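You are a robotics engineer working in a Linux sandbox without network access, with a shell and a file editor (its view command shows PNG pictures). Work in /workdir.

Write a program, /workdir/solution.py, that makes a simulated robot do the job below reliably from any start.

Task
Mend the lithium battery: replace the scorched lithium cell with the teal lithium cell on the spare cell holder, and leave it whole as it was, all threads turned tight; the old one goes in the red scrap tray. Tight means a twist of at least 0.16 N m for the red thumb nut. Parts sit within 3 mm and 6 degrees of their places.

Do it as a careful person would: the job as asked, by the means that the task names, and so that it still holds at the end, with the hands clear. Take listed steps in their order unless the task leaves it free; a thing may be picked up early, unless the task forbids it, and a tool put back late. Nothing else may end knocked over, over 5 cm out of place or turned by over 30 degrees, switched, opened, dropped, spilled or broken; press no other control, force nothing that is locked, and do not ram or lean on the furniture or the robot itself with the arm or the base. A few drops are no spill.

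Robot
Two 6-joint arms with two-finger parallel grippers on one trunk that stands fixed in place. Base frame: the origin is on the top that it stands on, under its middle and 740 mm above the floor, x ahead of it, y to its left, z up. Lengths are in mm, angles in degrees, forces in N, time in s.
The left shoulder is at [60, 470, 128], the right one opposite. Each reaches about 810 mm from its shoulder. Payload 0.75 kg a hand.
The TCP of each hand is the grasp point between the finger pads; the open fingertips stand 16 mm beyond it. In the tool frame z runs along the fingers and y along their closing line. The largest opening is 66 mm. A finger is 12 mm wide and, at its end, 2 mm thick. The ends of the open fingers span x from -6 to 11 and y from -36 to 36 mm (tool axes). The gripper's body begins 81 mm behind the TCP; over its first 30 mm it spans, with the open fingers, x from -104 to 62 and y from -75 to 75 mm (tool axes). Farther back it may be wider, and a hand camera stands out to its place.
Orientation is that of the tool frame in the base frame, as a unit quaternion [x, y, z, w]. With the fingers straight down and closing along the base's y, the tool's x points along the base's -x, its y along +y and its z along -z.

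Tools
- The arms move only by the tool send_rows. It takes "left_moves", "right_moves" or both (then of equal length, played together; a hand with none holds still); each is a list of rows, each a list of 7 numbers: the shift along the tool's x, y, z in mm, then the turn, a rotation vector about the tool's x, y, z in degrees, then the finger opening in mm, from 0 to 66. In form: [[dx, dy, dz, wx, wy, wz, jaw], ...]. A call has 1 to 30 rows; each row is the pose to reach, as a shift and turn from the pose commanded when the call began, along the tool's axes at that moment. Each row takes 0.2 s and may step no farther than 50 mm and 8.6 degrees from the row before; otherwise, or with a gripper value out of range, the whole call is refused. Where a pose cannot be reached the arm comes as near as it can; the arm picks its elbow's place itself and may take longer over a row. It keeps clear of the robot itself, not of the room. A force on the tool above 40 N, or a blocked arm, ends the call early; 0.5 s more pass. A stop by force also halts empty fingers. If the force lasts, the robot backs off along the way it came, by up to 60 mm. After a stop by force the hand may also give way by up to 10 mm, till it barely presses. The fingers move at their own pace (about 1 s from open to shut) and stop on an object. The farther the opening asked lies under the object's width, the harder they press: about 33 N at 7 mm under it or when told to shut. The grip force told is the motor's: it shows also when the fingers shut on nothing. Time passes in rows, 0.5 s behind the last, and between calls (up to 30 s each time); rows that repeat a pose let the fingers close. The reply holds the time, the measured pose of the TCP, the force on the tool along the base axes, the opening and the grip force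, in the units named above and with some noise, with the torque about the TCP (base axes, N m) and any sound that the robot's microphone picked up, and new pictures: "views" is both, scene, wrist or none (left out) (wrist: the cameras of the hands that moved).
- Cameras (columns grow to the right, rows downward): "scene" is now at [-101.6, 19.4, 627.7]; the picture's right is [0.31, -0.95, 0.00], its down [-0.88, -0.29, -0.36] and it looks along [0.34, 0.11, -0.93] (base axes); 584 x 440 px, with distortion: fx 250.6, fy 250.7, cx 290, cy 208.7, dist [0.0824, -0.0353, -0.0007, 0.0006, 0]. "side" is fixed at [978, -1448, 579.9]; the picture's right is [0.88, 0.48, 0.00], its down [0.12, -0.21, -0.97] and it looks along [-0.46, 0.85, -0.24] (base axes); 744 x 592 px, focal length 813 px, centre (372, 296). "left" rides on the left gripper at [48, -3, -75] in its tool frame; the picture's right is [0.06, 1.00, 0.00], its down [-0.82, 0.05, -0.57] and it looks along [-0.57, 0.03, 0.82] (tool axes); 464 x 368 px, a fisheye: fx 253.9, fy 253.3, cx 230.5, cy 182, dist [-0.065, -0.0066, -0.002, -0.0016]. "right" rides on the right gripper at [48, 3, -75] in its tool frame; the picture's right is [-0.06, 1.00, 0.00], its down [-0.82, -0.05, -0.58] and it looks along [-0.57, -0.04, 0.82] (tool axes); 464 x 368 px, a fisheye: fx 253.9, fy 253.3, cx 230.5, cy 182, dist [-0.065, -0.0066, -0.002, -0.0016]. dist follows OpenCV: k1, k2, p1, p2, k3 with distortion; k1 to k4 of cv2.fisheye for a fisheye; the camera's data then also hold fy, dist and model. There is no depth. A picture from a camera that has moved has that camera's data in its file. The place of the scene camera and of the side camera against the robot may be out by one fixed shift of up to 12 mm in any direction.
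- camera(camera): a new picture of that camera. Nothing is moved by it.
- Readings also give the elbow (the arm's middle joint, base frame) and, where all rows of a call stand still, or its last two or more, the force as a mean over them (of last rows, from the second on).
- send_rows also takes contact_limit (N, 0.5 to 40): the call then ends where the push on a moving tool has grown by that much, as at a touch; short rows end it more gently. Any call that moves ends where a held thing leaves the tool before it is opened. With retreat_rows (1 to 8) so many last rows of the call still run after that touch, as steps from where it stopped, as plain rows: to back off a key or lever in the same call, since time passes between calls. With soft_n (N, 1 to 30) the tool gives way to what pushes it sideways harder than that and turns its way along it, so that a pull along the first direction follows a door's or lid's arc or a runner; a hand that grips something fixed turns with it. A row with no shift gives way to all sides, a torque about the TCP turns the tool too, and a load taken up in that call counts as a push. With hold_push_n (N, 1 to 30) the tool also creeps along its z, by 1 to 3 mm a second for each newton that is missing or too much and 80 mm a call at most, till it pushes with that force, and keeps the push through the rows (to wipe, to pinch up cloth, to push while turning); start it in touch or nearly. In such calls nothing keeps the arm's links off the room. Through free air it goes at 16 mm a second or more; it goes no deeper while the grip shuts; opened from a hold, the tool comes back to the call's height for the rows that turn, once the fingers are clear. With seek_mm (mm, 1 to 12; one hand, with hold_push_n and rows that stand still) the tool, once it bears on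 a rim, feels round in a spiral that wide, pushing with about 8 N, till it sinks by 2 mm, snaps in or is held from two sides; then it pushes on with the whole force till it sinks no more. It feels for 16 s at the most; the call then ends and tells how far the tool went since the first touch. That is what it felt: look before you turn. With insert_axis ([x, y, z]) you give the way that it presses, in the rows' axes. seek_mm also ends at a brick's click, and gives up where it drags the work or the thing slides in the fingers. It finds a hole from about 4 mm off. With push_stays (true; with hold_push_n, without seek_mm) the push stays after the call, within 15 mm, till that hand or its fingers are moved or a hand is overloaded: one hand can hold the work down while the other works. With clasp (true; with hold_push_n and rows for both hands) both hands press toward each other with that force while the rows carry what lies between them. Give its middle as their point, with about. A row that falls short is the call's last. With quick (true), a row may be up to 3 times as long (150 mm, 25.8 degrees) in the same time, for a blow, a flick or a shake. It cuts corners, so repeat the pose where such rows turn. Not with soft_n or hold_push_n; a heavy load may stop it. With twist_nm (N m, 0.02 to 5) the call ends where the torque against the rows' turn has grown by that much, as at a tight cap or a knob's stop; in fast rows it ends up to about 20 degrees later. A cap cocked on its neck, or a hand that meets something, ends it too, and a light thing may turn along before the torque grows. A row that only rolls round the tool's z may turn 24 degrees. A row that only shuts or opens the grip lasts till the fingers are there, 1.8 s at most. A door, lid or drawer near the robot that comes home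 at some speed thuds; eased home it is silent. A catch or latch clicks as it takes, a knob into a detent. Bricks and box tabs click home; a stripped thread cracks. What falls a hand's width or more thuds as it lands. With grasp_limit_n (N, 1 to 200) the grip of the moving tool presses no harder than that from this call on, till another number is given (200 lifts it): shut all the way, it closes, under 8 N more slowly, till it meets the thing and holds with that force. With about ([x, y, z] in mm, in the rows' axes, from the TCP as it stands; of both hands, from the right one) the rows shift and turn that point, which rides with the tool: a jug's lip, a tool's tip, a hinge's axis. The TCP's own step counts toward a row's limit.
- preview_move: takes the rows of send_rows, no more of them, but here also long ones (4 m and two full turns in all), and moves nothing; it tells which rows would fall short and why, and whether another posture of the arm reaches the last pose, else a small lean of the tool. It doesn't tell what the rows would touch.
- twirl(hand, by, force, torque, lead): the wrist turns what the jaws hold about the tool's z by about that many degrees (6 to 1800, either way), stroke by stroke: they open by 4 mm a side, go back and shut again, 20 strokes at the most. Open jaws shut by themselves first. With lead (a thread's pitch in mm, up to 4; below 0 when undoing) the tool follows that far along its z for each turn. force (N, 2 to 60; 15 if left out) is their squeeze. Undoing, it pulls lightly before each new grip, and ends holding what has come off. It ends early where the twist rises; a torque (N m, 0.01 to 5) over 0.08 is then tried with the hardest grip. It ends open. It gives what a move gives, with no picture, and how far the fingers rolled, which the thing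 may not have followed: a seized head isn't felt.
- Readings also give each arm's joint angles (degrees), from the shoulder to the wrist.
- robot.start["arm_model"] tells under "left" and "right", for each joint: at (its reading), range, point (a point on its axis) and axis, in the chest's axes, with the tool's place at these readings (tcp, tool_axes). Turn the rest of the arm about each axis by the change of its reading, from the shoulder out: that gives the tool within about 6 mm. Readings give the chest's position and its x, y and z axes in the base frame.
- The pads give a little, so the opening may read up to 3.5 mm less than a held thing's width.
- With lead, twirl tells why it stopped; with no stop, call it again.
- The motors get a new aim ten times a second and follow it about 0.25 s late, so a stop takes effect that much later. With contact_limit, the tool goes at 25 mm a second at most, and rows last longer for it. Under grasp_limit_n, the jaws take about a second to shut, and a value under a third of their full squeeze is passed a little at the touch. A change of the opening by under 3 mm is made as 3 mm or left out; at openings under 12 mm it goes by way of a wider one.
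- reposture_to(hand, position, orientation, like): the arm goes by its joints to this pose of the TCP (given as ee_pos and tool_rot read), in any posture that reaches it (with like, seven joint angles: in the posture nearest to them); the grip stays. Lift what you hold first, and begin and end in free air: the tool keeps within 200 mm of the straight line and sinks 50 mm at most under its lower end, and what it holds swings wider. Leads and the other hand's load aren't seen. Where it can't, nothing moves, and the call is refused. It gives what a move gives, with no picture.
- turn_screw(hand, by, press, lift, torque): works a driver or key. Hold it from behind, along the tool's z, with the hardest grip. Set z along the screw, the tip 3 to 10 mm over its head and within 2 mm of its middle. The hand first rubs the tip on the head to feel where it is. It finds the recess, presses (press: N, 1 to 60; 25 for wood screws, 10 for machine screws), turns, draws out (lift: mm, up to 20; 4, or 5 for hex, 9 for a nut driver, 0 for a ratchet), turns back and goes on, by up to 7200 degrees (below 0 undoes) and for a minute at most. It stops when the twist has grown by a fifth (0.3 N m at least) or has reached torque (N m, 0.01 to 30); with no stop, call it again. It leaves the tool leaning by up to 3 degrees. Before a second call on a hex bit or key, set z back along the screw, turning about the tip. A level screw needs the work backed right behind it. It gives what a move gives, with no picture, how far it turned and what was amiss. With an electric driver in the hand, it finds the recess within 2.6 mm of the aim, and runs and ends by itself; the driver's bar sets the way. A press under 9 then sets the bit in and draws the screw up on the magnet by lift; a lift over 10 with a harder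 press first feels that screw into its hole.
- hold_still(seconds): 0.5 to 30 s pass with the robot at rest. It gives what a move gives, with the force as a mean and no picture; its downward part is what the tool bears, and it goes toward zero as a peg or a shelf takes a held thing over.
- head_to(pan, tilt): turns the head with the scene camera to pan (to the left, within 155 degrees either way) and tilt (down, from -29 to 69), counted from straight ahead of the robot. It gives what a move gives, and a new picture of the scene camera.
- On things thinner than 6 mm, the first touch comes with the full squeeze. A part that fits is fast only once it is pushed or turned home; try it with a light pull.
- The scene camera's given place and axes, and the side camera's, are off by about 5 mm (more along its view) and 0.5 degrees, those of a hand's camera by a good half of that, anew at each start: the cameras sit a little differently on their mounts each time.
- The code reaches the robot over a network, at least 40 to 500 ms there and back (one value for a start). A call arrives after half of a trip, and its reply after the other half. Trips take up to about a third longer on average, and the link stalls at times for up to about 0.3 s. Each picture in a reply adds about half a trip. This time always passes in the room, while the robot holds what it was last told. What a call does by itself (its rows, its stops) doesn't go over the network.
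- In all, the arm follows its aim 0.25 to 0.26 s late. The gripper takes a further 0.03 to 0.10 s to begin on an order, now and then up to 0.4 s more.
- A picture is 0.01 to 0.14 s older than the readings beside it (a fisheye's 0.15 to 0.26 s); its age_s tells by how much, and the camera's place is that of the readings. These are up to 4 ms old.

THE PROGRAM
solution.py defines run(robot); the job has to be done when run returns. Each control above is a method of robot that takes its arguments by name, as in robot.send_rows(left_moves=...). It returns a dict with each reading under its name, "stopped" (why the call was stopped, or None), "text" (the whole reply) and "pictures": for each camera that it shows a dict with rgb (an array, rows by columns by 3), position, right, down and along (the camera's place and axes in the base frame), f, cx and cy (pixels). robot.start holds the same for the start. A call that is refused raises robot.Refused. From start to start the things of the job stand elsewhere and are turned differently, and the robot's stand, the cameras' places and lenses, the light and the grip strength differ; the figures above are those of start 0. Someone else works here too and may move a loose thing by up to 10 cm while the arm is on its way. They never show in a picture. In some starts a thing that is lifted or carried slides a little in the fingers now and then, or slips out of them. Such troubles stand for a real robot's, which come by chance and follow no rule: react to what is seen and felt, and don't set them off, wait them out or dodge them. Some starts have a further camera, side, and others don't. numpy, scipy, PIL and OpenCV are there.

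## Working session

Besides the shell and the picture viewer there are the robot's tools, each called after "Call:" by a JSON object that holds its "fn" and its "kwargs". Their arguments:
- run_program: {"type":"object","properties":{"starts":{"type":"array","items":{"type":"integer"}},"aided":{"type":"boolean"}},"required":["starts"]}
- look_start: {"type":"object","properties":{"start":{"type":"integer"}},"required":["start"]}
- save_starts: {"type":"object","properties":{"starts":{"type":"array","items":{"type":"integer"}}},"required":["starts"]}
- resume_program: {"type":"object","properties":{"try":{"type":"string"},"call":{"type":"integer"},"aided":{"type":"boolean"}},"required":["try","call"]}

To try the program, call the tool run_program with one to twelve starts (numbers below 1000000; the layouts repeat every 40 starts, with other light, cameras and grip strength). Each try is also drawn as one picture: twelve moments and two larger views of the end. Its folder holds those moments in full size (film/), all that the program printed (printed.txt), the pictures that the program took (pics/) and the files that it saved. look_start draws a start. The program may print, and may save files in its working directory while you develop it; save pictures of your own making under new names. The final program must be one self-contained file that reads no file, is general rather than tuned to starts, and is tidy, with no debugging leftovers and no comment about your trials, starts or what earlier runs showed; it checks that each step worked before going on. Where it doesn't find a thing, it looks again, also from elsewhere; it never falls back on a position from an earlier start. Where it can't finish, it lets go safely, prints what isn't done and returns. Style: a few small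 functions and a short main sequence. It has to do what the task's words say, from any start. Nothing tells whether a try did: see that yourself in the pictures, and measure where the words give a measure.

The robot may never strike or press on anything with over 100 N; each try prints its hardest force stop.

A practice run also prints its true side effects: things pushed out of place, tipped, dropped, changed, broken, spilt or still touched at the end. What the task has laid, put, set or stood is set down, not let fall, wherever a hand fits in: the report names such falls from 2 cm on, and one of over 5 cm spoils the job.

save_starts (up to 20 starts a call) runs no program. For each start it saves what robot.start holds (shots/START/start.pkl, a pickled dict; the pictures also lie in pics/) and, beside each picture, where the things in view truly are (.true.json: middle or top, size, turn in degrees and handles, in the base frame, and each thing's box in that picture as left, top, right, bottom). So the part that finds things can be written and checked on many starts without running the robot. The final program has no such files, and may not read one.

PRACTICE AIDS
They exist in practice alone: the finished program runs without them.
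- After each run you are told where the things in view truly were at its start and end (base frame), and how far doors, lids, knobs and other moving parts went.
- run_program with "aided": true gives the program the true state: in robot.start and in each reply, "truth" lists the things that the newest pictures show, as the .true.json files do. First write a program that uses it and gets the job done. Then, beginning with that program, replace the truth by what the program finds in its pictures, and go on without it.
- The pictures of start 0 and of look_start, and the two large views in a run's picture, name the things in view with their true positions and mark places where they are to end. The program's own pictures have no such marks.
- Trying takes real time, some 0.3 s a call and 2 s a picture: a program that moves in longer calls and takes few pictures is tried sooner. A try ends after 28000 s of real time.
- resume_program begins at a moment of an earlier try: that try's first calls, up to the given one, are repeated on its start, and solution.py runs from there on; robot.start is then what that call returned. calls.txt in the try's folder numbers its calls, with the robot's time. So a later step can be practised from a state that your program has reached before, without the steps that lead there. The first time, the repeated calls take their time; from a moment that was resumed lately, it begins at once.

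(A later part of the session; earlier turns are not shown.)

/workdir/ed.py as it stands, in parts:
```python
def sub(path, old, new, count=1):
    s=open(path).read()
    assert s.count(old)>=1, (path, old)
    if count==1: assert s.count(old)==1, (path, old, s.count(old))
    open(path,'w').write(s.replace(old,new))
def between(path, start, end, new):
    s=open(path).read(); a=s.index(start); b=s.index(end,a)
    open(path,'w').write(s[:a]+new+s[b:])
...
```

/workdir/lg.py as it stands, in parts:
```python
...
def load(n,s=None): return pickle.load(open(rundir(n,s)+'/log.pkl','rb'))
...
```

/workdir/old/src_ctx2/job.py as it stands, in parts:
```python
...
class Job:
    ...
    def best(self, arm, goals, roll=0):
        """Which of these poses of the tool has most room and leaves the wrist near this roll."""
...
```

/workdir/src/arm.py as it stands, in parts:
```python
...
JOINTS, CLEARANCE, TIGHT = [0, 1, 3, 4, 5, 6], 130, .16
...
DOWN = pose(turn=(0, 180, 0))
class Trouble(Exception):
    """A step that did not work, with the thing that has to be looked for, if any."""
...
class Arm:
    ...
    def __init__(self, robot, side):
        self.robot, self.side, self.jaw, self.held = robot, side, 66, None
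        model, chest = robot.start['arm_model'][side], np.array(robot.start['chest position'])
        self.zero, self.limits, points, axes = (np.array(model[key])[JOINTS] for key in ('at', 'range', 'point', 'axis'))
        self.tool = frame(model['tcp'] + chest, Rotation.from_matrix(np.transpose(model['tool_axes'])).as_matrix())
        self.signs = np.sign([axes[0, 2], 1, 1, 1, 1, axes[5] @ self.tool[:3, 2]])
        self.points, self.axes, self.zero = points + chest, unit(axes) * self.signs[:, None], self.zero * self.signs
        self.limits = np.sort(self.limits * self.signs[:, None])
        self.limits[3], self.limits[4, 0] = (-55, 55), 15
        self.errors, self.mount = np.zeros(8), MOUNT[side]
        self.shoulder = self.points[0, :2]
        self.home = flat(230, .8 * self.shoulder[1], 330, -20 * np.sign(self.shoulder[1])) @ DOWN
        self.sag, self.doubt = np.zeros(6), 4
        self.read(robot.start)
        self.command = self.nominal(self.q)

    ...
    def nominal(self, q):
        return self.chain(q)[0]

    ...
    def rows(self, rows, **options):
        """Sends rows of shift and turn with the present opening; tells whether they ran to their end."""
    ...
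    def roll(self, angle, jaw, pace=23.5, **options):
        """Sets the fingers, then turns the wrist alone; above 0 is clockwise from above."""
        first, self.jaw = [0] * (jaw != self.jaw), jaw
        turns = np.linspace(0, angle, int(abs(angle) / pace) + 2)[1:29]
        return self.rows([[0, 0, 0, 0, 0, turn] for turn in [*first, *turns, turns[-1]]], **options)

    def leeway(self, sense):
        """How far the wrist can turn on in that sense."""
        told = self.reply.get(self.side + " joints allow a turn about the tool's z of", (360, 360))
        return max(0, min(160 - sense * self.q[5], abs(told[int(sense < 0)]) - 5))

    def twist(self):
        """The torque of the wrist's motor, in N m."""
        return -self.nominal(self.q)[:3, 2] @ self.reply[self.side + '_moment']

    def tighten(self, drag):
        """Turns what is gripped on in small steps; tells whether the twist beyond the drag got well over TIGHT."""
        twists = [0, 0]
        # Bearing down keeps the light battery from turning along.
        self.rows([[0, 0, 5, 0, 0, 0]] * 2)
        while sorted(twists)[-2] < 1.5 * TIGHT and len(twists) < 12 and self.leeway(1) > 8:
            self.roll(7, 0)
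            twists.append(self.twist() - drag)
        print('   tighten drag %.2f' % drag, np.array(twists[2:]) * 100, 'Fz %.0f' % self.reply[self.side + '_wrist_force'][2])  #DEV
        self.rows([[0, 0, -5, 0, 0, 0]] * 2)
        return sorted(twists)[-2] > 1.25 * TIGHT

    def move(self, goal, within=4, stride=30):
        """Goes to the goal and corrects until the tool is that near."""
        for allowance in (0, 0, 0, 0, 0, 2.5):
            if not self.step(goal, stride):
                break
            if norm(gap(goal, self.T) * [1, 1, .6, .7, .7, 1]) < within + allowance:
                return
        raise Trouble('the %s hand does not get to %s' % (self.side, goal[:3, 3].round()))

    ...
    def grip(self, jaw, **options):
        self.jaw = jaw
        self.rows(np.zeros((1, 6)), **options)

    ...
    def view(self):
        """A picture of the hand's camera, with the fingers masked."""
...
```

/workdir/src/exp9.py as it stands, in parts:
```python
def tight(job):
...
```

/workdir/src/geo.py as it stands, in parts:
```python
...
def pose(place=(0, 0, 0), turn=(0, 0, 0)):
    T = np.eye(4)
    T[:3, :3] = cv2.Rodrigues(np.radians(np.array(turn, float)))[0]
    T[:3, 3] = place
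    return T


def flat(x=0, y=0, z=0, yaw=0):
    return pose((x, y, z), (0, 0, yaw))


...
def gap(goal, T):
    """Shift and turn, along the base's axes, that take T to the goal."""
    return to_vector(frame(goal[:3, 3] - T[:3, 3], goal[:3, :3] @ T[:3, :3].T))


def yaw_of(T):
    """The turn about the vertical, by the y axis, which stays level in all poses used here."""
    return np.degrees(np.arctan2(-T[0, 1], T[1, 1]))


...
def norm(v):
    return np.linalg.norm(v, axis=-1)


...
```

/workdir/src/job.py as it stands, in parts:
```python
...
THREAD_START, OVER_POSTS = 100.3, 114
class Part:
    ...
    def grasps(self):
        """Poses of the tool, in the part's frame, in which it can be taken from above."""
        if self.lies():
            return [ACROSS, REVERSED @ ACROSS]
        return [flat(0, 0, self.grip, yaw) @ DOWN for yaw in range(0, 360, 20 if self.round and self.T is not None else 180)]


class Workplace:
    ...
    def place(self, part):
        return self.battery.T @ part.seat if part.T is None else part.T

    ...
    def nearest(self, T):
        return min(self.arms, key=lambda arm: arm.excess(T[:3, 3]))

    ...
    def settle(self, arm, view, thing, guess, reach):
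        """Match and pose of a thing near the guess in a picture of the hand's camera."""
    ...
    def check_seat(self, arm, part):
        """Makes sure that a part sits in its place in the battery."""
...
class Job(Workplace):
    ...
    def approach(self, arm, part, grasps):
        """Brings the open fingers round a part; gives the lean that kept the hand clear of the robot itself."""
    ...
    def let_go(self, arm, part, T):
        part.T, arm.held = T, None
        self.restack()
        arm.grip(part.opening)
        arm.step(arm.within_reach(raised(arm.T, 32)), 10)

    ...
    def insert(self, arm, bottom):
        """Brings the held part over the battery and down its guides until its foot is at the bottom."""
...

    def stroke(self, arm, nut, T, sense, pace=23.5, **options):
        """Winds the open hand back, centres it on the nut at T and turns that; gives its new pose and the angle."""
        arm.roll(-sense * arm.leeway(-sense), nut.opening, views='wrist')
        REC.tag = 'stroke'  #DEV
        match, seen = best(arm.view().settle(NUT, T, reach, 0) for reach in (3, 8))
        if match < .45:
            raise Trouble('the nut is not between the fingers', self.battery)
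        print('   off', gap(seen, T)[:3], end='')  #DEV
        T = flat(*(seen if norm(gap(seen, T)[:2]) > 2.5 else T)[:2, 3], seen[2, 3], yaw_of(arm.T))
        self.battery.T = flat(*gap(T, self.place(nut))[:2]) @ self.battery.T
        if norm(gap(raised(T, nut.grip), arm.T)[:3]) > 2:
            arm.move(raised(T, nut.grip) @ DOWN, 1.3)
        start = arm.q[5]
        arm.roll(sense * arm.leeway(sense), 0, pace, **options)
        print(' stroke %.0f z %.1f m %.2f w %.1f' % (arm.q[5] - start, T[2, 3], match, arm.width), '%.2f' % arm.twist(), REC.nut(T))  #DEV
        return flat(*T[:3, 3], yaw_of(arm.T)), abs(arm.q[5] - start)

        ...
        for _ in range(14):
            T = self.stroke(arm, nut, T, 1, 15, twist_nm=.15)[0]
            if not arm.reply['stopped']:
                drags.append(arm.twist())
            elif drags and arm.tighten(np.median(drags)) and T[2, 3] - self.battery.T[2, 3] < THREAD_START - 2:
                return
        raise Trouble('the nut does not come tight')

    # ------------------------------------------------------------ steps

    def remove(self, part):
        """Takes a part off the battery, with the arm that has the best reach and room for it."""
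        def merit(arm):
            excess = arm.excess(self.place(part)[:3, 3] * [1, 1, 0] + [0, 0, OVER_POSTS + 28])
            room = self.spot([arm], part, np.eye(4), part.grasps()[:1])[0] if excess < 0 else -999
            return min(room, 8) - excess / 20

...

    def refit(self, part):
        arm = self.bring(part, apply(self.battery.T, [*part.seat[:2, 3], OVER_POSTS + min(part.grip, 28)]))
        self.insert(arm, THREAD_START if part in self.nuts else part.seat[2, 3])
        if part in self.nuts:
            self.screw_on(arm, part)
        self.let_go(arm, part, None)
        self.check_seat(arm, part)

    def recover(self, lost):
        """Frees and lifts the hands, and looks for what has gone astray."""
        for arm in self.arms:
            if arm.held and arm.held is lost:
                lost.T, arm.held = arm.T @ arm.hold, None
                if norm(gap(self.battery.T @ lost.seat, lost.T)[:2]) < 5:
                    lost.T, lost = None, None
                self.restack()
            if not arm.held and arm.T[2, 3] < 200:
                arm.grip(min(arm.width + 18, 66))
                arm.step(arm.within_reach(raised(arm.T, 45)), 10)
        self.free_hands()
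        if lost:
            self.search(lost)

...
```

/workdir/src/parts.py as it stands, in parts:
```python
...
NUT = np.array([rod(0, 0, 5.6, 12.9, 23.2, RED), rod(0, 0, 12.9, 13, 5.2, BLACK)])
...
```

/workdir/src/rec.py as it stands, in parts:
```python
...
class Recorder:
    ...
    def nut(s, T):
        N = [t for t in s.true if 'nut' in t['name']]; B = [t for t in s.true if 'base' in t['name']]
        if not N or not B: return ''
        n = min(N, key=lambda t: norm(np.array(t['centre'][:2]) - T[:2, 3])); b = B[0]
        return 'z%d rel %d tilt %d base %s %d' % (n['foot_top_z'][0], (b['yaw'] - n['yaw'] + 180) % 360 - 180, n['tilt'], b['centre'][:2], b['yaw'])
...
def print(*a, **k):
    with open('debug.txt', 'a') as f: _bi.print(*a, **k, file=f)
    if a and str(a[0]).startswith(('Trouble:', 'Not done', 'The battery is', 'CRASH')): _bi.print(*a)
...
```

```bash
cd /workdir && sed -n 262,285p src/job.py; grep -n "== 12" -A200 runs/045_start69/debug.txt | grep -E "stroke|tighten|STOP|Trouble|==|SOUND" | cut -c1-190 | head -90
```

```text
class Job(Workplace):
    def spot(self, arms, part, rest, grasps):
        """Score and pose of a free place for the part, which these arms reach and the first serves with all the grasps."""
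        half = abs(apply(rest, corners(part.shape))).max(0)
        hand = np.r_[BODY, FINGERS + np.sign(FINGERS) * [0, part.opening / 2, 0]]
        points = np.vstack([grid(span(half[0], half[0] / 6), span(half[1], half[1]), [0])] + [apply(rest @ g, hand) for g in grasps])
        options = grid(range(-140, 370, 12), span(400, 12), [0])
        for arm in arms:
            options = options[(arm.excess(options + [0, 0, 90]) < 0) & (norm(options[:, :2] - arm.shoulder) > 230)]
        for place in self.shunned:
            options = options[norm(options - place) > 60]
        yaws, away = np.arange(0, 360, 20), options[:, :2] - arms[0].shoulder
        room = np.stack([self.bench.room(options[:, None] + apply(flat(yaw=yaw), points)) for yaw in yaws], 1)
        score = np.minimum(room, 26) - abs(wrap(yaws + yaw_of(rest @ grasps[0]) - bearing(away)[:, None])) / 40
        score -= (norm(options - self.battery.T[:3, 3]) / 60 + np.interp(norm(away), [230, 275, 480, 580], [8, 4, 7.5, 15]))[:, None]
        for i, j in zip(*np.unravel_index(np.argsort(-score, None)[:1500], score.shape)):
            T = flat(*options[i], yaws[j]) @ rest
            if room[i, j] > 6 and all(arms[0].joints_for(T @ grasp, 12) is not None for grasp in grasps):
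                print('   spot', part.name, arms[0].side, options[i], yaws[j], room[i, j], '%.1f' % score[i, j])  #DEV
                return score[i, j], T
        return -99, None

    def approach(self, arm, part, grasps):
        """Brings the open fingers round a part; gives the lean that kept the hand clear of the robot itself."""
158:== 12 fit the nut call 387 t=985
170-   off [-0.8  0.2  0.2] stroke 319 z 99.3 m 0.68 w 22.7 0.04 z100 rel -111 tilt 0 base [123.0, 47.0] -110
171-   off [0.1 0.6 0.3] stroke 318 z 99.6 m 0.67 w 22.7 0.05 z100 rel -150 tilt 0 base [124.0, 46.0] -109
172-   off [-0.1 -0.3 -0.4] stroke 318 z 99.2 m 0.67 w 22.3 0.06 z99 rel 166 tilt 0 base [123.0, 46.0] -109
173-   off [-0.5 -0.3 -0.5] stroke 318 z 98.7 m 0.70 w 22.9 0.09 z98 rel 126 tilt 0 base [123.0, 45.0] -110
174-   off [ 0.7 -0.4 -0.7] stroke 319 z 98.1 m 0.66 w 22.3 0.05 z98 rel 85 tilt 0 base [124.0, 45.0] -109
175-   off [-0.6 -0.4 -0.8] stroke 319 z 97.3 m 0.72 w 22.3 0.09 z97 rel 41 tilt 0 base [123.0, 45.0] -110
176-   off [ 0.8 -1.1 -0.5]   STOP stopped in row 20 (right hand): the torque grew by the amount asked; the commanded pose is now the measured one []
177- stroke 266 z 96.8 m 0.69 w 22.3 -0.21 z96 rel 3 tilt 0 base [124.0, 45.0] -110
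178-   tighten drag 0.05 [20.7 22.6 25.7 25.3] Fz 4
181-== 13 fit the nut call 441 t=1137
191-   off [ 0.   0.1 -0.2] stroke 319 z 99.9 m 0.70 w 22.9 0.08 z100 rel -67 tilt 0 base [124.0, 44.0] -110
192-   off [-0.2  0.1 -0.2] stroke 319 z 99.7 m 0.65 w 22.3 0.03 z99 rel -106 tilt 0 base [124.0, 44.0] -109
193-   off [ 0.1  1.1 -0.9] stroke 319 z 98.8 m 0.64 w 22.3 0.07 z98 rel -151 tilt 0 base [125.0, 45.0] -109
194-   off [ 0.4  1.3 -0.8] stroke 319 z 98.0 m 0.66 w 22.9 0.06 z98 rel 169 tilt 0 base [125.0, 45.0] -109
195-   off [ 0.3  1.6 -0.8] stroke 319 z 97.3 m 0.63 w 22.3 0.09 z97 rel 128 tilt 0 base [126.0, 45.0] -109
196-   off [-0.6  2.  -0.5]   STOP stopped in row 24 (left hand): the torque grew by the amount asked; the commanded pose is now the measured one []
197- stroke 317 z 96.7 m 0.68 w 22.5 -0.13 z96 rel 87 tilt 0 base [125.0, 46.0] -108
198-   tighten drag 0.07 [] Fz 13
199-   off [ 0.5  2.2 -0.4]   STOP stopped in row 5 (left hand): the torque grew by the amount asked; the commanded pose is now the measured one []
200- stroke 43 z 96.3 m 0.61 w 20.2 -0.22 z96 rel 39 tilt 0 base [121.0, 48.0] -114
201-   STOP stopped in row 2 (left hand): the held thing left the tool; the commanded pose is now the measured one []
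202-   tighten drag 0.07 [-1.3  1.8 32.9  8.6 -5.9 -1.1 -1.2  1.  -4.4  2.4] Fz 1
203-Trouble: the nut is not between the fingers
209-   off [-0.   0.7 -0.7] stroke -320 z 95.3 m 0.86 w 22.3 -0.05 z96 rel 50 tilt 0 base [119.0, 63.0] -128
210-   off [0.  0.7 0.1] stroke -319 z 95.5 m 0.80 w 22.9 -0.04 z96 rel 107 tilt 0 base [119.0, 63.0] -128
211-   off [0.  0.8 0.7] stroke -319 z 96.2 m 0.81 w 22.3 -0.01 z97 rel 148 tilt 0 base [119.0, 63.0] -128
212-   off [-0.2  0.9  0.1] stroke -319 z 96.3 m 0.80 w 22.7 -0.06 z98 rel -168 tilt 0 base [119.0, 63.0] -128
213-   off [-0.2  1.   0.5] stroke -318 z 96.8 m 0.76 w 22.9 -0.01 z98 rel -128 tilt 0 base [119.0, 63.0] -128
214-   off [-0.3  1.2  0.6] stroke -319 z 97.4 m 0.82 w 22.3 0.01 z99 rel -85 tilt 0 base [119.0, 63.0] -128
215-   off [-0.4  0.9  0.7] stroke -319 z 98.1 m 0.81 w 22.9 0.03 z100 rel -45 tilt 0 base [119.0, 63.0] -128
216-   off [-0.3  0.8  0.7] stroke -319 z 98.8 m 0.78 w 22.7 -0.08 z100 rel -4 tilt 0 base [119.0, 63.0] -128
217-   off [-0.4  0.6  0.3] stroke -320 z 99.1 m 0.85 w 22.3 -0.02 z100 rel 37 tilt 0 base [119.0, 63.0] -128
225-   off [0.4 0.1 0.1] stroke 320 z 99.5 m 0.64 w 22.9 0.07 z100 rel 34 tilt 0 base [119.0, 63.0] -128
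226-   off [-0.4  0.2 -0.1] stroke 319 z 99.4 m 0.67 w 22.7 0.10 z99 rel -6 tilt 0 base [119.0, 63.0] -128
227-   off [-0.3 -0.  -0.4] stroke 318 z 99.0 m 0.60 w 22.3 0.08 z98 rel -48 tilt 0 base [119.0, 64.0] -128
228-   off [-0.6  0.9 -0.7] stroke 319 z 98.3 m 0.68 w 22.9 0.00 z98 rel -88 tilt 0 base [119.0, 64.0] -127
229-   off [-0.6  1.7 -0.4] stroke 319 z 97.9 m 0.63 w 22.3 0.05 z97 rel -129 tilt 0 base [119.0, 65.0] -127
230-   off [-0.7  2.1 -0.8]   STOP stopped in row 24 (left hand): the torque grew by the amount asked; the commanded pose is now the measured one []
231- stroke 316 z 97.1 m 0.68 w 22.3 -0.17 z96 rel -171 tilt 0 base [119.0, 65.0] -127
232-   tighten drag 0.07 [] Fz 13
233-   off [-0.5  2.  -0.5]   STOP stopped in row 6 (left hand): the torque grew by the amount asked; the commanded pose is now the measured one []
234- stroke 46 z 96.6 m 0.65 w 19.7 -0.28 z96 rel 143 tilt 0 base [117.0, 68.0] -130
235-   STOP stopped in row 2 (left hand): the held thing left the tool; the commanded pose is now the measured one []
236-   tighten drag 0.07 [12.  12.2 -2.5 13.3 -7.9 -2.2 -4.8 -3.3 -0.1 -6. ] Fz -1
237-Trouble: the nut is not between the fingers
243-   off [ 0.1  0.  -0.6] stroke -319 z 95.4 m 0.84 w 21.4 -0.08 z96 rel 156 tilt 0 base [125.0, 80.0] -133
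244-   off [-0.1  4.5  0. ] stroke -319 z 95.5 m 0.83 w 22.9 -0.05 z96 rel -134 tilt 0 base [127.0, 82.0] -131
245-   off [-0.9  1.4  0.1] stroke -319 z 95.6 m 0.85 w 22.3 -0.11 z97 rel -92 tilt 0 base [127.0, 83.0] -130
246-   off [-0.9  1.7  0.5] stroke -319 z 96.1 m 0.81 w 22.9 -0.07 z98 rel -50 tilt 0 base [127.0, 83.0] -130
247-   off [-0.6  1.7  0.6] stroke -319 z 96.7 m 0.78 w 22.7 -0.10 z98 rel -9 tilt 0 base [127.0, 83.0] -130
248-   off [-0.8  1.7  0.8] stroke -318 z 97.4 m 0.75 w 22.3 -0.04 z99 rel 33 tilt 0 base [127.0, 83.0] -130
249-   off [-0.7  1.6  0.6] stroke -319 z 98.0 m 0.86 w 22.9 0.00 z100 rel 74 tilt 0 base [127.0, 83.0] -130
250-   off [-0.8  1.4  0.7] stroke -320 z 98.8 m 0.81 w 22.3 -0.07 z100 rel 115 tilt 0 base [127.0, 83.0] -130
251-   off [-0.8  1.9  0.1] stroke -319 z 98.8 m 0.81 w 22.5 -0.00 z100 rel 156 tilt 0 base [127.0, 83.0] -130
259-   off [ 0.6  0.5 -0.4] stroke 319 z 99.0 m 0.68 w 22.9 0.05 z100 rel 147 tilt 0 base [128.0, 83.0] -131
260-   off [-0.1  0.5 -0.1] stroke 319 z 98.9 m 0.72 w 22.3 0.01 z99 rel 108 tilt 0 base [128.0, 83.0] -130
261-   off [ 0.3 -0.1 -0.4] stroke 319 z 98.5 m 0.64 w 22.7 0.12 z98 rel 57 tilt 0 base [128.0, 83.0] -131
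262-   off [ 0.5 -0.  -0.7] stroke 319 z 97.7 m 0.68 w 22.7 0.10 z98 rel 20 tilt 0 base [128.0, 83.0] -130
263-   off [ 0.5 -0.2 -0.5] stroke 319 z 97.2 m 0.66 w 22.3 0.13 z97 rel -24 tilt 0 base [128.0, 83.0] -130
264-   off [-0.3  0.7 -0.6] stroke 319 z 96.6 m 0.70 w 22.9 0.10 z96 rel -63 tilt 0 base [128.0, 84.0] -130
265-   off [ 0.8 -0.5 -0.4]   STOP stopped in row 4 (left hand): the torque grew by the amount asked; the commanded pose is now the measured one []
266- stroke 27 z 96.2 m 0.67 w 22.3 -0.35 z96 rel -104 tilt 0 base [128.0, 83.0] -131
267-   tighten drag 0.10 [ 8.5 20.2  8.7 13.4 29.6 46.8] Fz 12
270-== 14 end call 656 t=1808
```

```bash
cd /workdir && for s in 60 74 50 97; do echo "--- $s"; grep -n "== 12" -A200 runs/045_start$s/debug.txt | grep -E "stroke|tighten|STOP|Trouble|==|SOUND" | cut -c1-170 ; done
```

```text
--- 60
156:== 12 fit the nut call 404 t=894
166-   off [ 0.  -0.1 -0.3] stroke 319 z 100.0 m 0.75 w 22.7 0.09 z100 rel -59 tilt 0 base [144.0, -9.0] -116
167-   off [ 0.6 -0.7 -0.5] stroke 319 z 99.4 m 0.70 w 22.3 0.07 z99 rel -102 tilt 0 base [144.0, -9.0] -116
168-   off [-0.5 -0.2 -0.3] stroke 318 z 99.2 m 0.77 w 22.7 0.08 z98 rel -142 tilt 0 base [144.0, -9.0] -116
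169-   off [-0.6 -0.3 -0.6] stroke 319 z 98.6 m 0.77 w 22.3 0.04 z98 rel 176 tilt 0 base [143.0, -9.0] -116
170-   off [-0.4 -1.2 -0.7] stroke 318 z 97.8 m 0.75 w 22.3 0.05 z97 rel 132 tilt 0 base [143.0, -10.0] -116
171-   off [ 0.3 -2.  -0.8] stroke 318 z 97.1 m 0.75 w 22.3 0.12 z96 rel 93 tilt 0 base [144.0, -11.0] -116
172-   off [ 0.6 -3.  -0.7]   STOP stopped in row 4 (right hand): the torque grew by the amount asked; the commanded pose is now the measured one []
173- stroke 28 z 96.4 m 0.76 w 22.3 -0.26 z96 rel 52 tilt 0 base [144.0, -12.0] -116
174-   tighten drag 0.07 [27.  18.4 27.9] Fz 10
177-== 13 fit the nut call 457 t=1030
187-   off [-0.8 -0.4  0.1] stroke 319 z 100.3 m 0.57 w 22.7 0.04 z100 rel -69 tilt 0 base [145.0, -12.0] -116
188-   off [ 0.   0.6 -0.6] stroke 319 z 99.6 m 0.59 w 22.7 0.07 z99 rel -108 tilt 0 base [145.0, -12.0] -116
189-   off [ 1.2  0.1 -0.4] stroke 319 z 99.3 m 0.62 w 22.3 0.06 z98 rel -153 tilt 0 base [146.0, -11.0] -117
190-   off [ 0.8  0.4 -0.6] stroke 319 z 98.7 m 0.65 w 22.7 0.10 z98 rel 169 tilt 0 base [146.0, -11.0] -117
191-   off [ 0.8  0.3 -0.8] stroke 318 z 97.9 m 0.61 w 22.7 0.08 z97 rel 130 tilt 0 base [146.0, -11.0] -117
192-   off [ 0.6  0.5 -0.8]   STOP stopped in row 24 (left hand): the torque grew by the amount asked; the commanded pose is now the measured one []
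193- stroke 317 z 97.2 m 0.60 w 22.3 -0.13 z96 rel 88 tilt 0 base [146.0, -11.0] -117
194-   tighten drag 0.07 [] Fz 10
195-   off [ 0.8  0.5 -0.7]   STOP stopped in row 4 (left hand): the torque grew by the amount asked; the commanded pose is now the measured one []
196- stroke 23 z 96.5 m 0.58 w 22.3 -0.32 z96 rel 44 tilt 0 base [146.0, -11.0] -117
197-   tighten drag 0.07 [19.3 33.9 14.4 14.3 21.5 37.5] Fz 9
200-== 14 end call 510 t=1165
--- 74
146:== 12 fit the nut call 357 t=804
157-   off [-1.   0.3  0.2] stroke 319 z 98.8 m 0.70 w 22.6 0.07 z100 rel -69 tilt 0 base [202.0, 28.0] -125
158-   off [0.4 0.2 0.3] stroke 319 z 99.1 m 0.64 w 22.4 0.04 z99 rel -111 tilt 0 base [202.0, 27.0] -125
159-   off [-0.6 -0.  -0.6] stroke 319 z 98.5 m 0.75 w 22.8 0.03 z98 rel -152 tilt 0 base [202.0, 27.0] -125
160-   off [-0.3  0.3  0.1] stroke 318 z 98.6 m 0.71 w 22.3 0.07 z98 rel 167 tilt 0 base [202.0, 27.0] -125
161-   off [-0.2  0.2 -0.3] stroke 318 z 98.2 m 0.73 w 22.7 0.02 z97 rel 123 tilt 0 base [202.0, 26.0] -125
162-   off [-0.7 -0.  -1.1]   STOP stopped in row 22 (right hand): the torque grew by the amount asked; the commanded pose is now the measured one []
163- stroke 294 z 97.1 m 0.69 w 22.2 -0.28 z96 rel 82 tilt 0 base [201.0, 26.0] -125
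164-   tighten drag 0.04 [30.5 35.6] Fz 4
167-== 13 fit the nut call 405 t=934
189-   off [-0.5  0.1 -0.2] stroke 319 z 100.0 m 0.64 w 22.7 0.05 z100 rel -69 tilt 0 base [201.0, 26.0] -126
190-   off [-0.  -0.4 -0.1] stroke 319 z 100.0 m 0.68 w 22.7 0.04 z99 rel -108 tilt 0 base [201.0, 26.0] -126
191-   off [ 0.3 -0.1 -0.6] stroke 318 z 99.3 m 0.71 w 22.2 0.07 z98 rel -150 tilt 0 base [201.0, 26.0] -126
192-   off [ 0.1  0.2 -0.6] stroke 318 z 98.8 m 0.70 w 22.8 0.08 z98 rel 169 tilt 0 base [201.0, 26.0] -126
193-   off [-0.6 -0.6 -0.9] stroke 319 z 97.9 m 0.66 w 22.3 0.05 z97 rel 127 tilt 0 base [201.0, 26.0] -126
194-   off [ 0.1  0.2 -0.8] stroke 318 z 97.1 m 0.75 w 22.3 0.15 z96 rel 85 tilt 0 base [202.0, 26.0] -126
195-   off [ 0.3  0.3 -0.8]   STOP stopped in row 4 (left hand): the torque grew by the amount asked; the commanded pose is now the measured one []
196- stroke 24 z 96.3 m 0.70 w 22.3 -0.29 z96 rel 43 tilt 0 base [202.0, 26.0] -126
197-   tighten drag 0.06 [26.  25.1] Fz 11
200-== 14 end call 488 t=1121
--- 50
154:== 12 fit the nut call 395 t=890
171-   off [-0.5  0.2 -0.3] stroke 319 z 98.7 m 0.67 w 22.9 0.05 z100 rel -97 tilt 0 base [240.0, -50.0] -57
172-   off [-0.7  0.  -0.4] stroke 318 z 98.3 m 0.71 w 22.3 0.08 z99 rel -138 tilt 0 base [240.0, -51.0] -57
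173-   off [-0.3  0.  -0. ] stroke 318 z 98.3 m 0.68 w 22.7 0.06 z98 rel 177 tilt 0 base [240.0, -51.0] -57
174-   off [-1.2  0.4 -0.2] stroke 319 z 98.1 m 0.64 w 22.9 0.07 z98 rel 137 tilt 0 base [240.0, -51.0] -57
175-   off [-0.3 -0.1 -0.4] stroke 319 z 97.7 m 0.70 w 22.1 0.09 z97 rel 95 tilt 0 base [240.0, -51.0] -57
176-   off [-0.2 -0.2 -0.5] stroke 318 z 97.1 m 0.71 w 22.9 0.09 z96 rel 54 tilt 0 base [240.0, -51.0] -57
177-   off [-1.5 -0.8 -0.7]   STOP stopped in row 10 (right hand): the torque grew by the amount asked; the commanded pose is now the measured one []
178- stroke 110 z 96.5 m 0.70 w 22.1 -0.28 z96 rel 11 tilt 0 base [239.0, -52.0] -58
179-   tighten drag 0.07 [23.  25.3 15.3 19.3 21.5 24.8] Fz 10
182-== 13 fit the nut call 461 t=1060
194-   off [-0.3  0.7 -0.3] stroke 319 z 100.3 m 0.67 w 22.7 0.02 z100 rel -49 tilt 0 base [240.0, -51.0] -57
195-   off [ 0.1  1.4 -0.4] stroke 318 z 99.9 m 0.72 w 22.5 0.05 z99 rel -89 tilt 0 base [240.0, -50.0] -58
196-   off [-0.6  2.2 -0.6] stroke 319 z 99.3 m 0.67 w 22.3 0.06 z98 rel -136 tilt 0 base [240.0, -49.0] -58
197-   off [-0.9  2.1 -0.9] stroke 318 z 98.4 m 0.70 w 22.7 0.02 z98 rel -173 tilt 0 base [239.0, -49.0] -58
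198-   off [-1.3  1.9 -0.6] stroke 319 z 97.8 m 0.70 w 22.3 0.05 z97 rel 148 tilt 0 base [239.0, -49.0] -58
199-   off [-0.9  2.  -0.7] stroke 319 z 97.1 m 0.73 w 22.3 0.16 z96 rel 101 tilt 0 base [239.0, -49.0] -58
200-   off [-0.7  1.9 -0.1]   STOP stopped in row 4 (left hand): the torque grew by the amount asked; the commanded pose is now the measured one []
201- stroke 27 z 96.9 m 0.73 w 22.1 -0.30 z96 rel 64 tilt 0 base [239.0, -49.0] -58
202-   tighten drag 0.05 [21.7 33.1 36.6] Fz 8
205-== 14 end call 513 t=1191
--- 97
160:== 12 fit the nut call 389 t=865
170-   off [0.1 0.5 0.1] stroke 319 z 99.3 m 0.70 w 22.2 0.05 z100 rel -115 tilt 0 base [192.0, -19.0] -111
171-   off [1.8 0.1 0.2] stroke 319 z 99.5 m 0.72 w 22.9 0.07 z99 rel -158 tilt 0 base [192.0, -19.0] -111
172-   off [-0.8  0.4 -0.2] stroke 318 z 99.3 m 0.72 w 22.2 0.00 z98 rel 160 tilt 0 base [191.0, -20.0] -112
173-   off [-0.8 -1.2 -0.7] stroke 319 z 98.6 m 0.63 w 22.2 0.07 z98 rel 114 tilt 0 base [190.0, -21.0] -112
174-   off [-0.8 -2.9 -0.7] stroke 319 z 97.9 m 0.69 w 22.4 0.01 z97 rel 74 tilt 0 base [190.0, -23.0] -112
175-   off [ 0.  -1.  -0.5]   STOP stopped in row 23 (right hand): the torque grew by the amount asked; the commanded pose is now the measured one []
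176- stroke 309 z 97.4 m 0.69 w 22.2 -0.29 z96 rel 29 tilt 0 base [191.0, -24.0] -112
177-   tighten drag 0.05 [30.3] Fz 11
178-   off [ 0.6  0.1 -0.6]   STOP stopped in row 4 (right hand): the torque grew by the amount asked; the commanded pose is now the measured one []
179- stroke 15 z 96.8 m 0.72 w 22.2 -0.30 z96 rel -17 tilt 0 base [191.0, -23.0] -112
180-   tighten drag 0.05 [28.  35.5] Fz 4
183-== 13 fit the nut call 442 t=998
193-   off [-0.2  0.6 -0.5] stroke 319 z 99.7 m 0.59 w 22.7 0.03 z100 rel -75 tilt 0 base [190.0, -23.0] -113
194-   off [ 1.   0.3 -0.6] stroke 319 z 99.1 m 0.61 w 22.7 0.07 z99 rel -116 tilt 0 base [191.0, -23.0] -114
195-   off [ 1.1  0.6 -0.6] stroke 319 z 98.5 m 0.58 w 22.2 0.05 z99 rel -159 tilt 0 base [191.0, -22.0] -114
196-   off [ 1.1  0.5 -0.6] stroke 319 z 97.9 m 0.67 w 22.9 0.04 z98 rel 162 tilt 0 base [191.0, -22.0] -114
197-   off [ 0.1  1.1 -0.4] stroke 318 z 97.5 m 0.56 w 22.7 0.04 z97 rel 122 tilt 0 base [190.0, -22.0] -113
198-   off [-0.   1.1 -0.6] stroke 319 z 96.9 m 0.61 w 22.2 0.03 z96 rel 80 tilt 0 base [190.0, -22.0] -113
199-   off [ 0.2  0.8 -0.7]   STOP stopped in row 6 (left hand): the torque grew by the amount asked; the commanded pose is now the measured one []
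200- stroke 61 z 96.2 m 0.65 w 22.9 -0.24 z96 rel 40 tilt 0 base [190.0, -22.0] -113
201-   tighten drag 0.04 [ 6.8 24.  25.5] Fz 12
204-== 14 end call 495 t=1137
```

```bash
cd /workdir && cat lg.py; cat t51.py; cat ed.py; cat > t52.py <<'E'
from lg import *
import sys
from scipy.spatial.transform import Rotation as R
n=int(sys.argv[1])
for s in map(int,sys.argv[2:]):
    log,notes=load(n,s)
    out={}
    for name,k,rep in log:
        if name!='send_rows': continue
        for side in('left','right'):
            m=k.get(side+'_moves')
            if m and abs(m[-1][5])>200 and not any(m[-1][:5]) and not rep['stopped']:
                z=R.from_quat(rep[side+'_tool_rot']).as_matrix()[:,2]
                out.setdefault((side,'open' if m[-1][6]>10 else 'shut',int(np.sign(m[-1][5]))),[]).append(-z@rep[side+'_moment'])
    print(s,'  '.join('%s %s %+d: %.3f±%.3f(%d)'%(k[0][0],k[1],k[2],np.median(v),np.std(v),len(v)) for k,v in sorted(out.items())))
E
python3 t52.py 45 60 74 50 97 80 52 63 70 69 54 47 46
```

```text
import sys,pickle,glob; sys.path[:0]=['/workdir/src','/workdir']
import numpy as np, cv2
np.set_printoptions(precision=2, suppress=True, linewidth=200)
def rundir(n,s=None):
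    return sorted(glob.glob('/workdir/runs/%03d_start%s'%(n,'*' if s is None else s)))[0]
def load(n,s=None): return pickle.load(open(rundir(n,s)+'/log.pkl','rb'))
def pic(log,i,cam):
    p=dict(log[i][2]['pictures'][cam]); p['rgb']=cv2.imdecode(p['rgb'],1); return p
from mont import mont
def views(n,tag=None,s=None):
    from vis import View
    log,notes=load(n,s); out=[]
    for x in notes:
        if x[0]=='view' and (tag is None or x[3].startswith(tag)):
            v=View(pic(log,x[1],x[2]),x[4]); v.tag,v.tool,v.mount,v.mask,v.i,v.rep,v.side=x[3],x[5],x[6],x[7],x[1],log[x[1]][2],x[2]; out.append(v)
    return out
def bgr(v,mask=False):
    im=v.rgb[:,:,::-1].copy()
    if mask:
        c,_=cv2.findContours(v.mask,cv2.RETR_LIST,cv2.CHAIN_APPROX_NONE); cv2.drawContours(im,c,-1,(255,255,0),1)
    return im
def dots(v,s=2):
    from geo import apply
    img=cv2.resize(bgr(v),None,fx=s,fy=s,interpolation=cv2.INTER_CUBIC)
    if hasattr(v,'last'):
        P,T,w=v.last
        for u,k in zip(v.pixels(apply(T,P)),w): cv2.circle(img,tuple(np.round(((u+.5)*s-.5)*16).astype(int)),14,(0,255,255) if k>.5 else (255,0,255),-1,cv2.LINE_AA,4)
    return img
import sys
from lg import *
from job import *
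for s in map(int,sys.argv[2:]):
    log,notes=load(int(sys.argv[1]),s); out=''
    for v in views(int(sys.argv[1]),'stroke',s):
        g=flat(*v.tool[:2,3],v.tool[2,3]-19.5)
        m,T=best(v.settle(NUT,g,r,0) for r in (3,8))
        p=apply(inv(v.tool),apply(T,[0,0,9]))
        j=v.i+1
        while abs(log[j][1][v.side+'_moves'][-1][5])<30 and j<v.i+6: j+=1
        turn=log[j][1][v.side+'_moves'][-1][5]
        if turn>0: out+='%s(%.1f %.1f)%s%s '%(v.side[0],p[0],p[1],'m'*(j-v.i-1),'!%.1f\n   '%log[j][2][v.side+'_width'] if log[j][2]['stopped'] else '')
    print(s,out)
def sub(path, old, new, count=1):
    s=open(path).read()
    assert s.count(old)>=1, (path, old)
    if count==1: assert s.count(old)==1, (path, old, s.count(old))
    open(path,'w').write(s.replace(old,new))
def between(path, start, end, new):
    s=open(path).read(); a=s.index(start); b=s.index(end,a)
    open(path,'w').write(s[:a]+new+s[b:])
G,V,P,S,A,J=['/workdir/src/%s.py'%n for n in 'geo vis parts scene arm job'.split()]
60 l open -1: -0.022±0.019(7)  l open +1: 0.060±0.020(8)  l shut -1: -0.030±0.035(8)  l shut +1: 0.077±0.021(6)  r open -1: -0.045±0.018(7)  r open +1: 0.020±0.035(7)  r shut -1: -0.072±0.037(8)  r shut +1: 0.070±0.037(7)
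74 l open -1: -0.035±0.024(7)  l open +1: 0.042±0.008(7)  l shut -1: -0.037±0.019(8)  l shut +1: 0.054±0.039(7)  r open -1: -0.031±0.012(6)  r open +1: 0.026±0.016(7)  r shut -1: -0.037±0.023(8)  r shut +1: 0.056±0.023(6)
50 l open -1: -0.037±0.020(7)  l open +1: 0.025±0.023(7)  l shut -1: -0.057±0.011(8)  l shut +1: 0.048±0.042(7)  r open -1: -0.049±0.016(7)  r open +1: 0.058±0.023(7)  r shut -1: -0.056±0.025(7)  r shut +1: 0.068±0.013(7)
97 l open -1: -0.039±0.019(7)  l open +1: 0.034±0.016(7)  l shut -1: -0.049±0.020(8)  l shut +1: 0.044±0.014(7)  r open -1: -0.048±0.028(7)  r open +1: 0.019±0.020(6)  r shut -1: -0.040±0.024(7)  r shut +1: 0.060±0.038(6)
80 l open -1: -0.040±0.020(14)  l open +1: 0.021±0.031(17)  l shut -1: -0.025±0.035(18)  l shut +1: 0.074±0.056(14)
52 l open -1: -0.050±0.037(6)  l open +1: 0.060±0.025(7)  l shut -1: -0.068±0.018(8)  l shut +1: 0.046±0.030(6)  r open -1: -0.049±0.034(6)  r open +1: 0.040±0.017(6)  r shut -1: -0.042±0.034(7)  r shut +1: 0.026±0.028(6)
63 l open -1: 0.008±0.032(14)  l open +1: 0.025±0.034(15)  l shut -1: -0.061±0.029(16)  l shut +1: 0.080±0.059(13)
70 l open -1: -0.039±0.030(14)  l open +1: 0.045±0.033(14)  l shut -1: -0.076±0.038(15)  l shut +1: 0.085±0.041(12)
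69 l open -1: -0.031±0.030(21)  l open +1: 0.008±0.034(25)  l shut -1: -0.050±0.039(26)  l shut +1: 0.067±0.037(19)  r open -1: -0.017±0.021(7)  r open +1: 0.024±0.035(6)  r shut -1: -0.054±0.036(7)  r shut +1: 0.054±0.020(6)
54 r open -1: -0.018±0.031(14)  r open +1: 0.046±0.036(15)  r shut -1: -0.078±0.051(17)  r shut +1: 0.083±0.042(14)
47 l open -1: -0.037±0.031(14)  l open +1: 0.056±0.020(15)  l shut -1: -0.050±0.019(16)  l shut +1: 0.065±0.047(14)
46 l open -1: -0.041±0.039(14)  l open +1: 0.028±0.031(14)  l shut -1: -0.045±0.028(16)  l shut +1: 0.053±0.041(13)
```

```bash
cd /workdir && rm -rf old/src_ctx6 && cp -r src old/src_ctx6 && python3 - <<'E'
from ed import *
between(A, "    def twist(self):", "    def move(self, goal", '''    def twist(self):
        """The torque of the wrist's motor, in N m."""
        return -self.nominal(self.q)[:3, 2] @ self.reply[self.side + '_moment']

    def wind_back(self, sense, jaw):
        """Turns the open hand as far as it goes against that sense, and notes the drag of the wrist."""
        self.roll(-sense * self.leeway(-sense), jaw, views='wrist')
        self.drags.append(-sense * self.twist())

    def tighten(self):
        """Grips and turns in small steps; gives the twist, less the wrist's drag, that two of them reached."""
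        self.grip(0)
        twists, width = [0, 0], self.width
        # Bearing down keeps the light battery from turning along.
        self.rows([[0, 0, 5, 0, 0, 0]] * 2)
        while sorted(twists)[-2] < 1.65 * TIGHT and len(twists) < 13 and self.roll(7, 0) and self.width > width - 1.3:
            twists.append(self.twist() - np.median(self.drags))
        print('   tighten drag %.2f' % np.median(self.drags), np.array(twists[2:]) * 100, 'Fz %.0f' % self.reply[self.side + '_wrist_force'][2], width, self.width)  #DEV
        self.rows([[0, 0, -5, 0, 0, 0]] * 2)
        return sorted(twists)[-2]

''')
sub(A, "        self.sag, self.doubt = np.zeros(6), 4\n", "        self.sag, self.doubt, self.drags = np.zeros(6), 4, [.05]\n")
between(J, "    def stroke(self, arm", "    # ------------------------------------------------------------ steps", '''    def regrip(self, arm, nut, T, sense, depth=0):
        """Winds the open hand back and sets it round the nut near T, by depth off its axis; gives the nut's pose."""
        arm.wind_back(sense, nut.opening)
        REC.tag = 'stroke'  #DEV
        match, seen = best(arm.view().settle(NUT, T, reach, 0) for reach in (3, 8))
        if match < .45:
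            raise Trouble('the nut is not between the fingers', self.battery)
        print('   stroke', sense, depth, 'off', gap(seen, T)[:3], 'z %.1f m %.2f' % (seen[2, 3], match), REC.nut(T))  #DEV
        T = flat(*(seen if depth or norm(gap(seen, T)[:2]) > 2.5 else T)[:2, 3], seen[2, 3], yaw_of(arm.T))
        self.battery.T = flat(*gap(T, self.place(nut))[:2]) @ self.battery.T
        goal = T @ flat(depth, 0, nut.grip) @ DOWN
        if norm(gap(goal, arm.T)[:3]) > 2:
            arm.move(goal, 1.3)
        return T

    def unscrew(self, arm, nut):
        """Turns a nut until it has risen off its thread; gives its pose."""
        T, total, rises = self.place(nut), 0, []
        while total < 4500:
            T = self.regrip(arm, nut, T, -1)
            start = arm.q[5]
            arm.roll(-arm.leeway(-1), 0)
            total += max(start - arm.q[5], 90)
            rises.append(T[2, 3] - nut.seat[2, 3])
            if total > 2200 and rises[-1] > (2.8 if rises[-1] - rises[-3] > .5 else 1.5):
                return T
        raise Trouble('the nut does not come off')

    def screw_down(self, arm, nut, T, snug):
        """Runs the nut at T down in long strokes and, once it is snug, tightens it in the middle of the pads."""
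        for _ in range(20):
            T = self.regrip(arm, nut, T, 1, 2.5 * snug)
            low = T[2, 3] - self.battery.T[2, 3] < THREAD_START - 2
            if snug:
                twist = arm.tighten()
                if low and twist > 1.35 * TIGHT:
                    return
                snug = twist > TIGHT / 2
            else:
                snug = not arm.roll(arm.leeway(1), 0, 15, twist_nm=.15) or low and arm.twist() > np.median(arm.drags) + .07
                print('      turned to %.0f w %.1f twist %.2f' % (arm.q[5], arm.width, arm.twist()))  #DEV
        raise Trouble('the nut does not come tight')

''')
between(J, "    def refit(self, part):", "    def recover(self, lost):", '''    def refit(self, part):
        """Puts a cell or a layer into its place."""
        arm = self.insert(part, part.seat[2, 3])
        self.let_go(arm, part, None)
        self.check_seat(arm, part)

    def fasten(self, nut):
        """Starts a nut on its post, unless it is there already, and turns it tight."""
        arm, T, started = self.nearest(self.place(nut)), self.place(nut), nut.T is None
        if started:
            self.approach(arm, nut, nut.grasps())
        else:
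            arm = self.insert(nut, THREAD_START)
            arm.roll(arm.leeway(1), 0, twist_nm=.2)
            T, arm.held, nut.T = flat(*(arm.T @ arm.hold)[:3, 3]), None, None
        self.screw_down(arm, nut, self.place(nut) if started else T, started)
        self.let_go(arm, nut, None)
        self.check_seat(arm, nut)

''')
E
grep -n "def insert" -A28 src/job.py
```

```text
402:    def insert(self, arm, bottom):
403-        """Brings the held part over the battery and down its guides until its foot is at the bottom."""
404-        def above(aside=(0, 0, 0)):
405-            return arm.within_reach(self.battery.T @ pose(aside) @ raised(part.seat, OVER_POSTS - part.seat[2, 3]) @ inv(arm.hold))
406-
407-        part, is_nut = arm.held, arm.held in self.nuts
408-        asides = [(0, side * 3.5 * part.shape[0, 5], 0) for side in (1, -1)]
409-        if part.round:
410-            seats = [flat(*part.seat[:3, 3], yaw - yaw_of(inv(arm.hold))) for yaw in range(0, 360, 20 if is_nut else 180)]
411-            part.seat = max(seats, key=lambda seat: self.rate(arm, self.battery.T @ seat @ inv(arm.hold), -120 * is_nut))
412-            asides = [(-part.seat[0, 3] / 2 if is_nut else -30 * (part.seat @ inv(arm.hold))[0, 0], 0, 0)]
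413-        aside = max(asides, key=lambda aside: self.rate(arm, above(aside)))
414-        self.travel(arm, above(aside))
415-        self.sight(arm, self.battery, 25)
416-        for nudge in ((0, 0), (0, 0), (0, 0), (1.2, 0), (-1.2, 0), (0, 1.2), (0, -1.2)):
417-            arm.move(above(aside), 3)
418-            self.sight(arm, self.battery, 6)
419-            if not self.check_hold(arm) or abs(gap(above(), arm.T)[3:5]).max() > 25:
420-                raise Trouble('the %s has shifted in the fingers' % part.name)
421-            if is_nut:
422-                self.feel_hood(arm)
423-            arm.move(above(), 2)
424-            if self.lower(arm, self.battery.T @ part.seat @ flat(*nudge), bottom):
425-                return
426-            arm.step(arm.within_reach(raised(arm.T, OVER_POSTS - (arm.T @ arm.hold)[2, 3])), 6)
427-        raise Trouble('the %s does not go into its place' % part.name)
428-
429-    def regrip(self, arm, nut, T, sense, depth=0):
430-        """Winds the open hand back and sets it round the nut near T, by depth off its axis; gives the nut's pose."""
```

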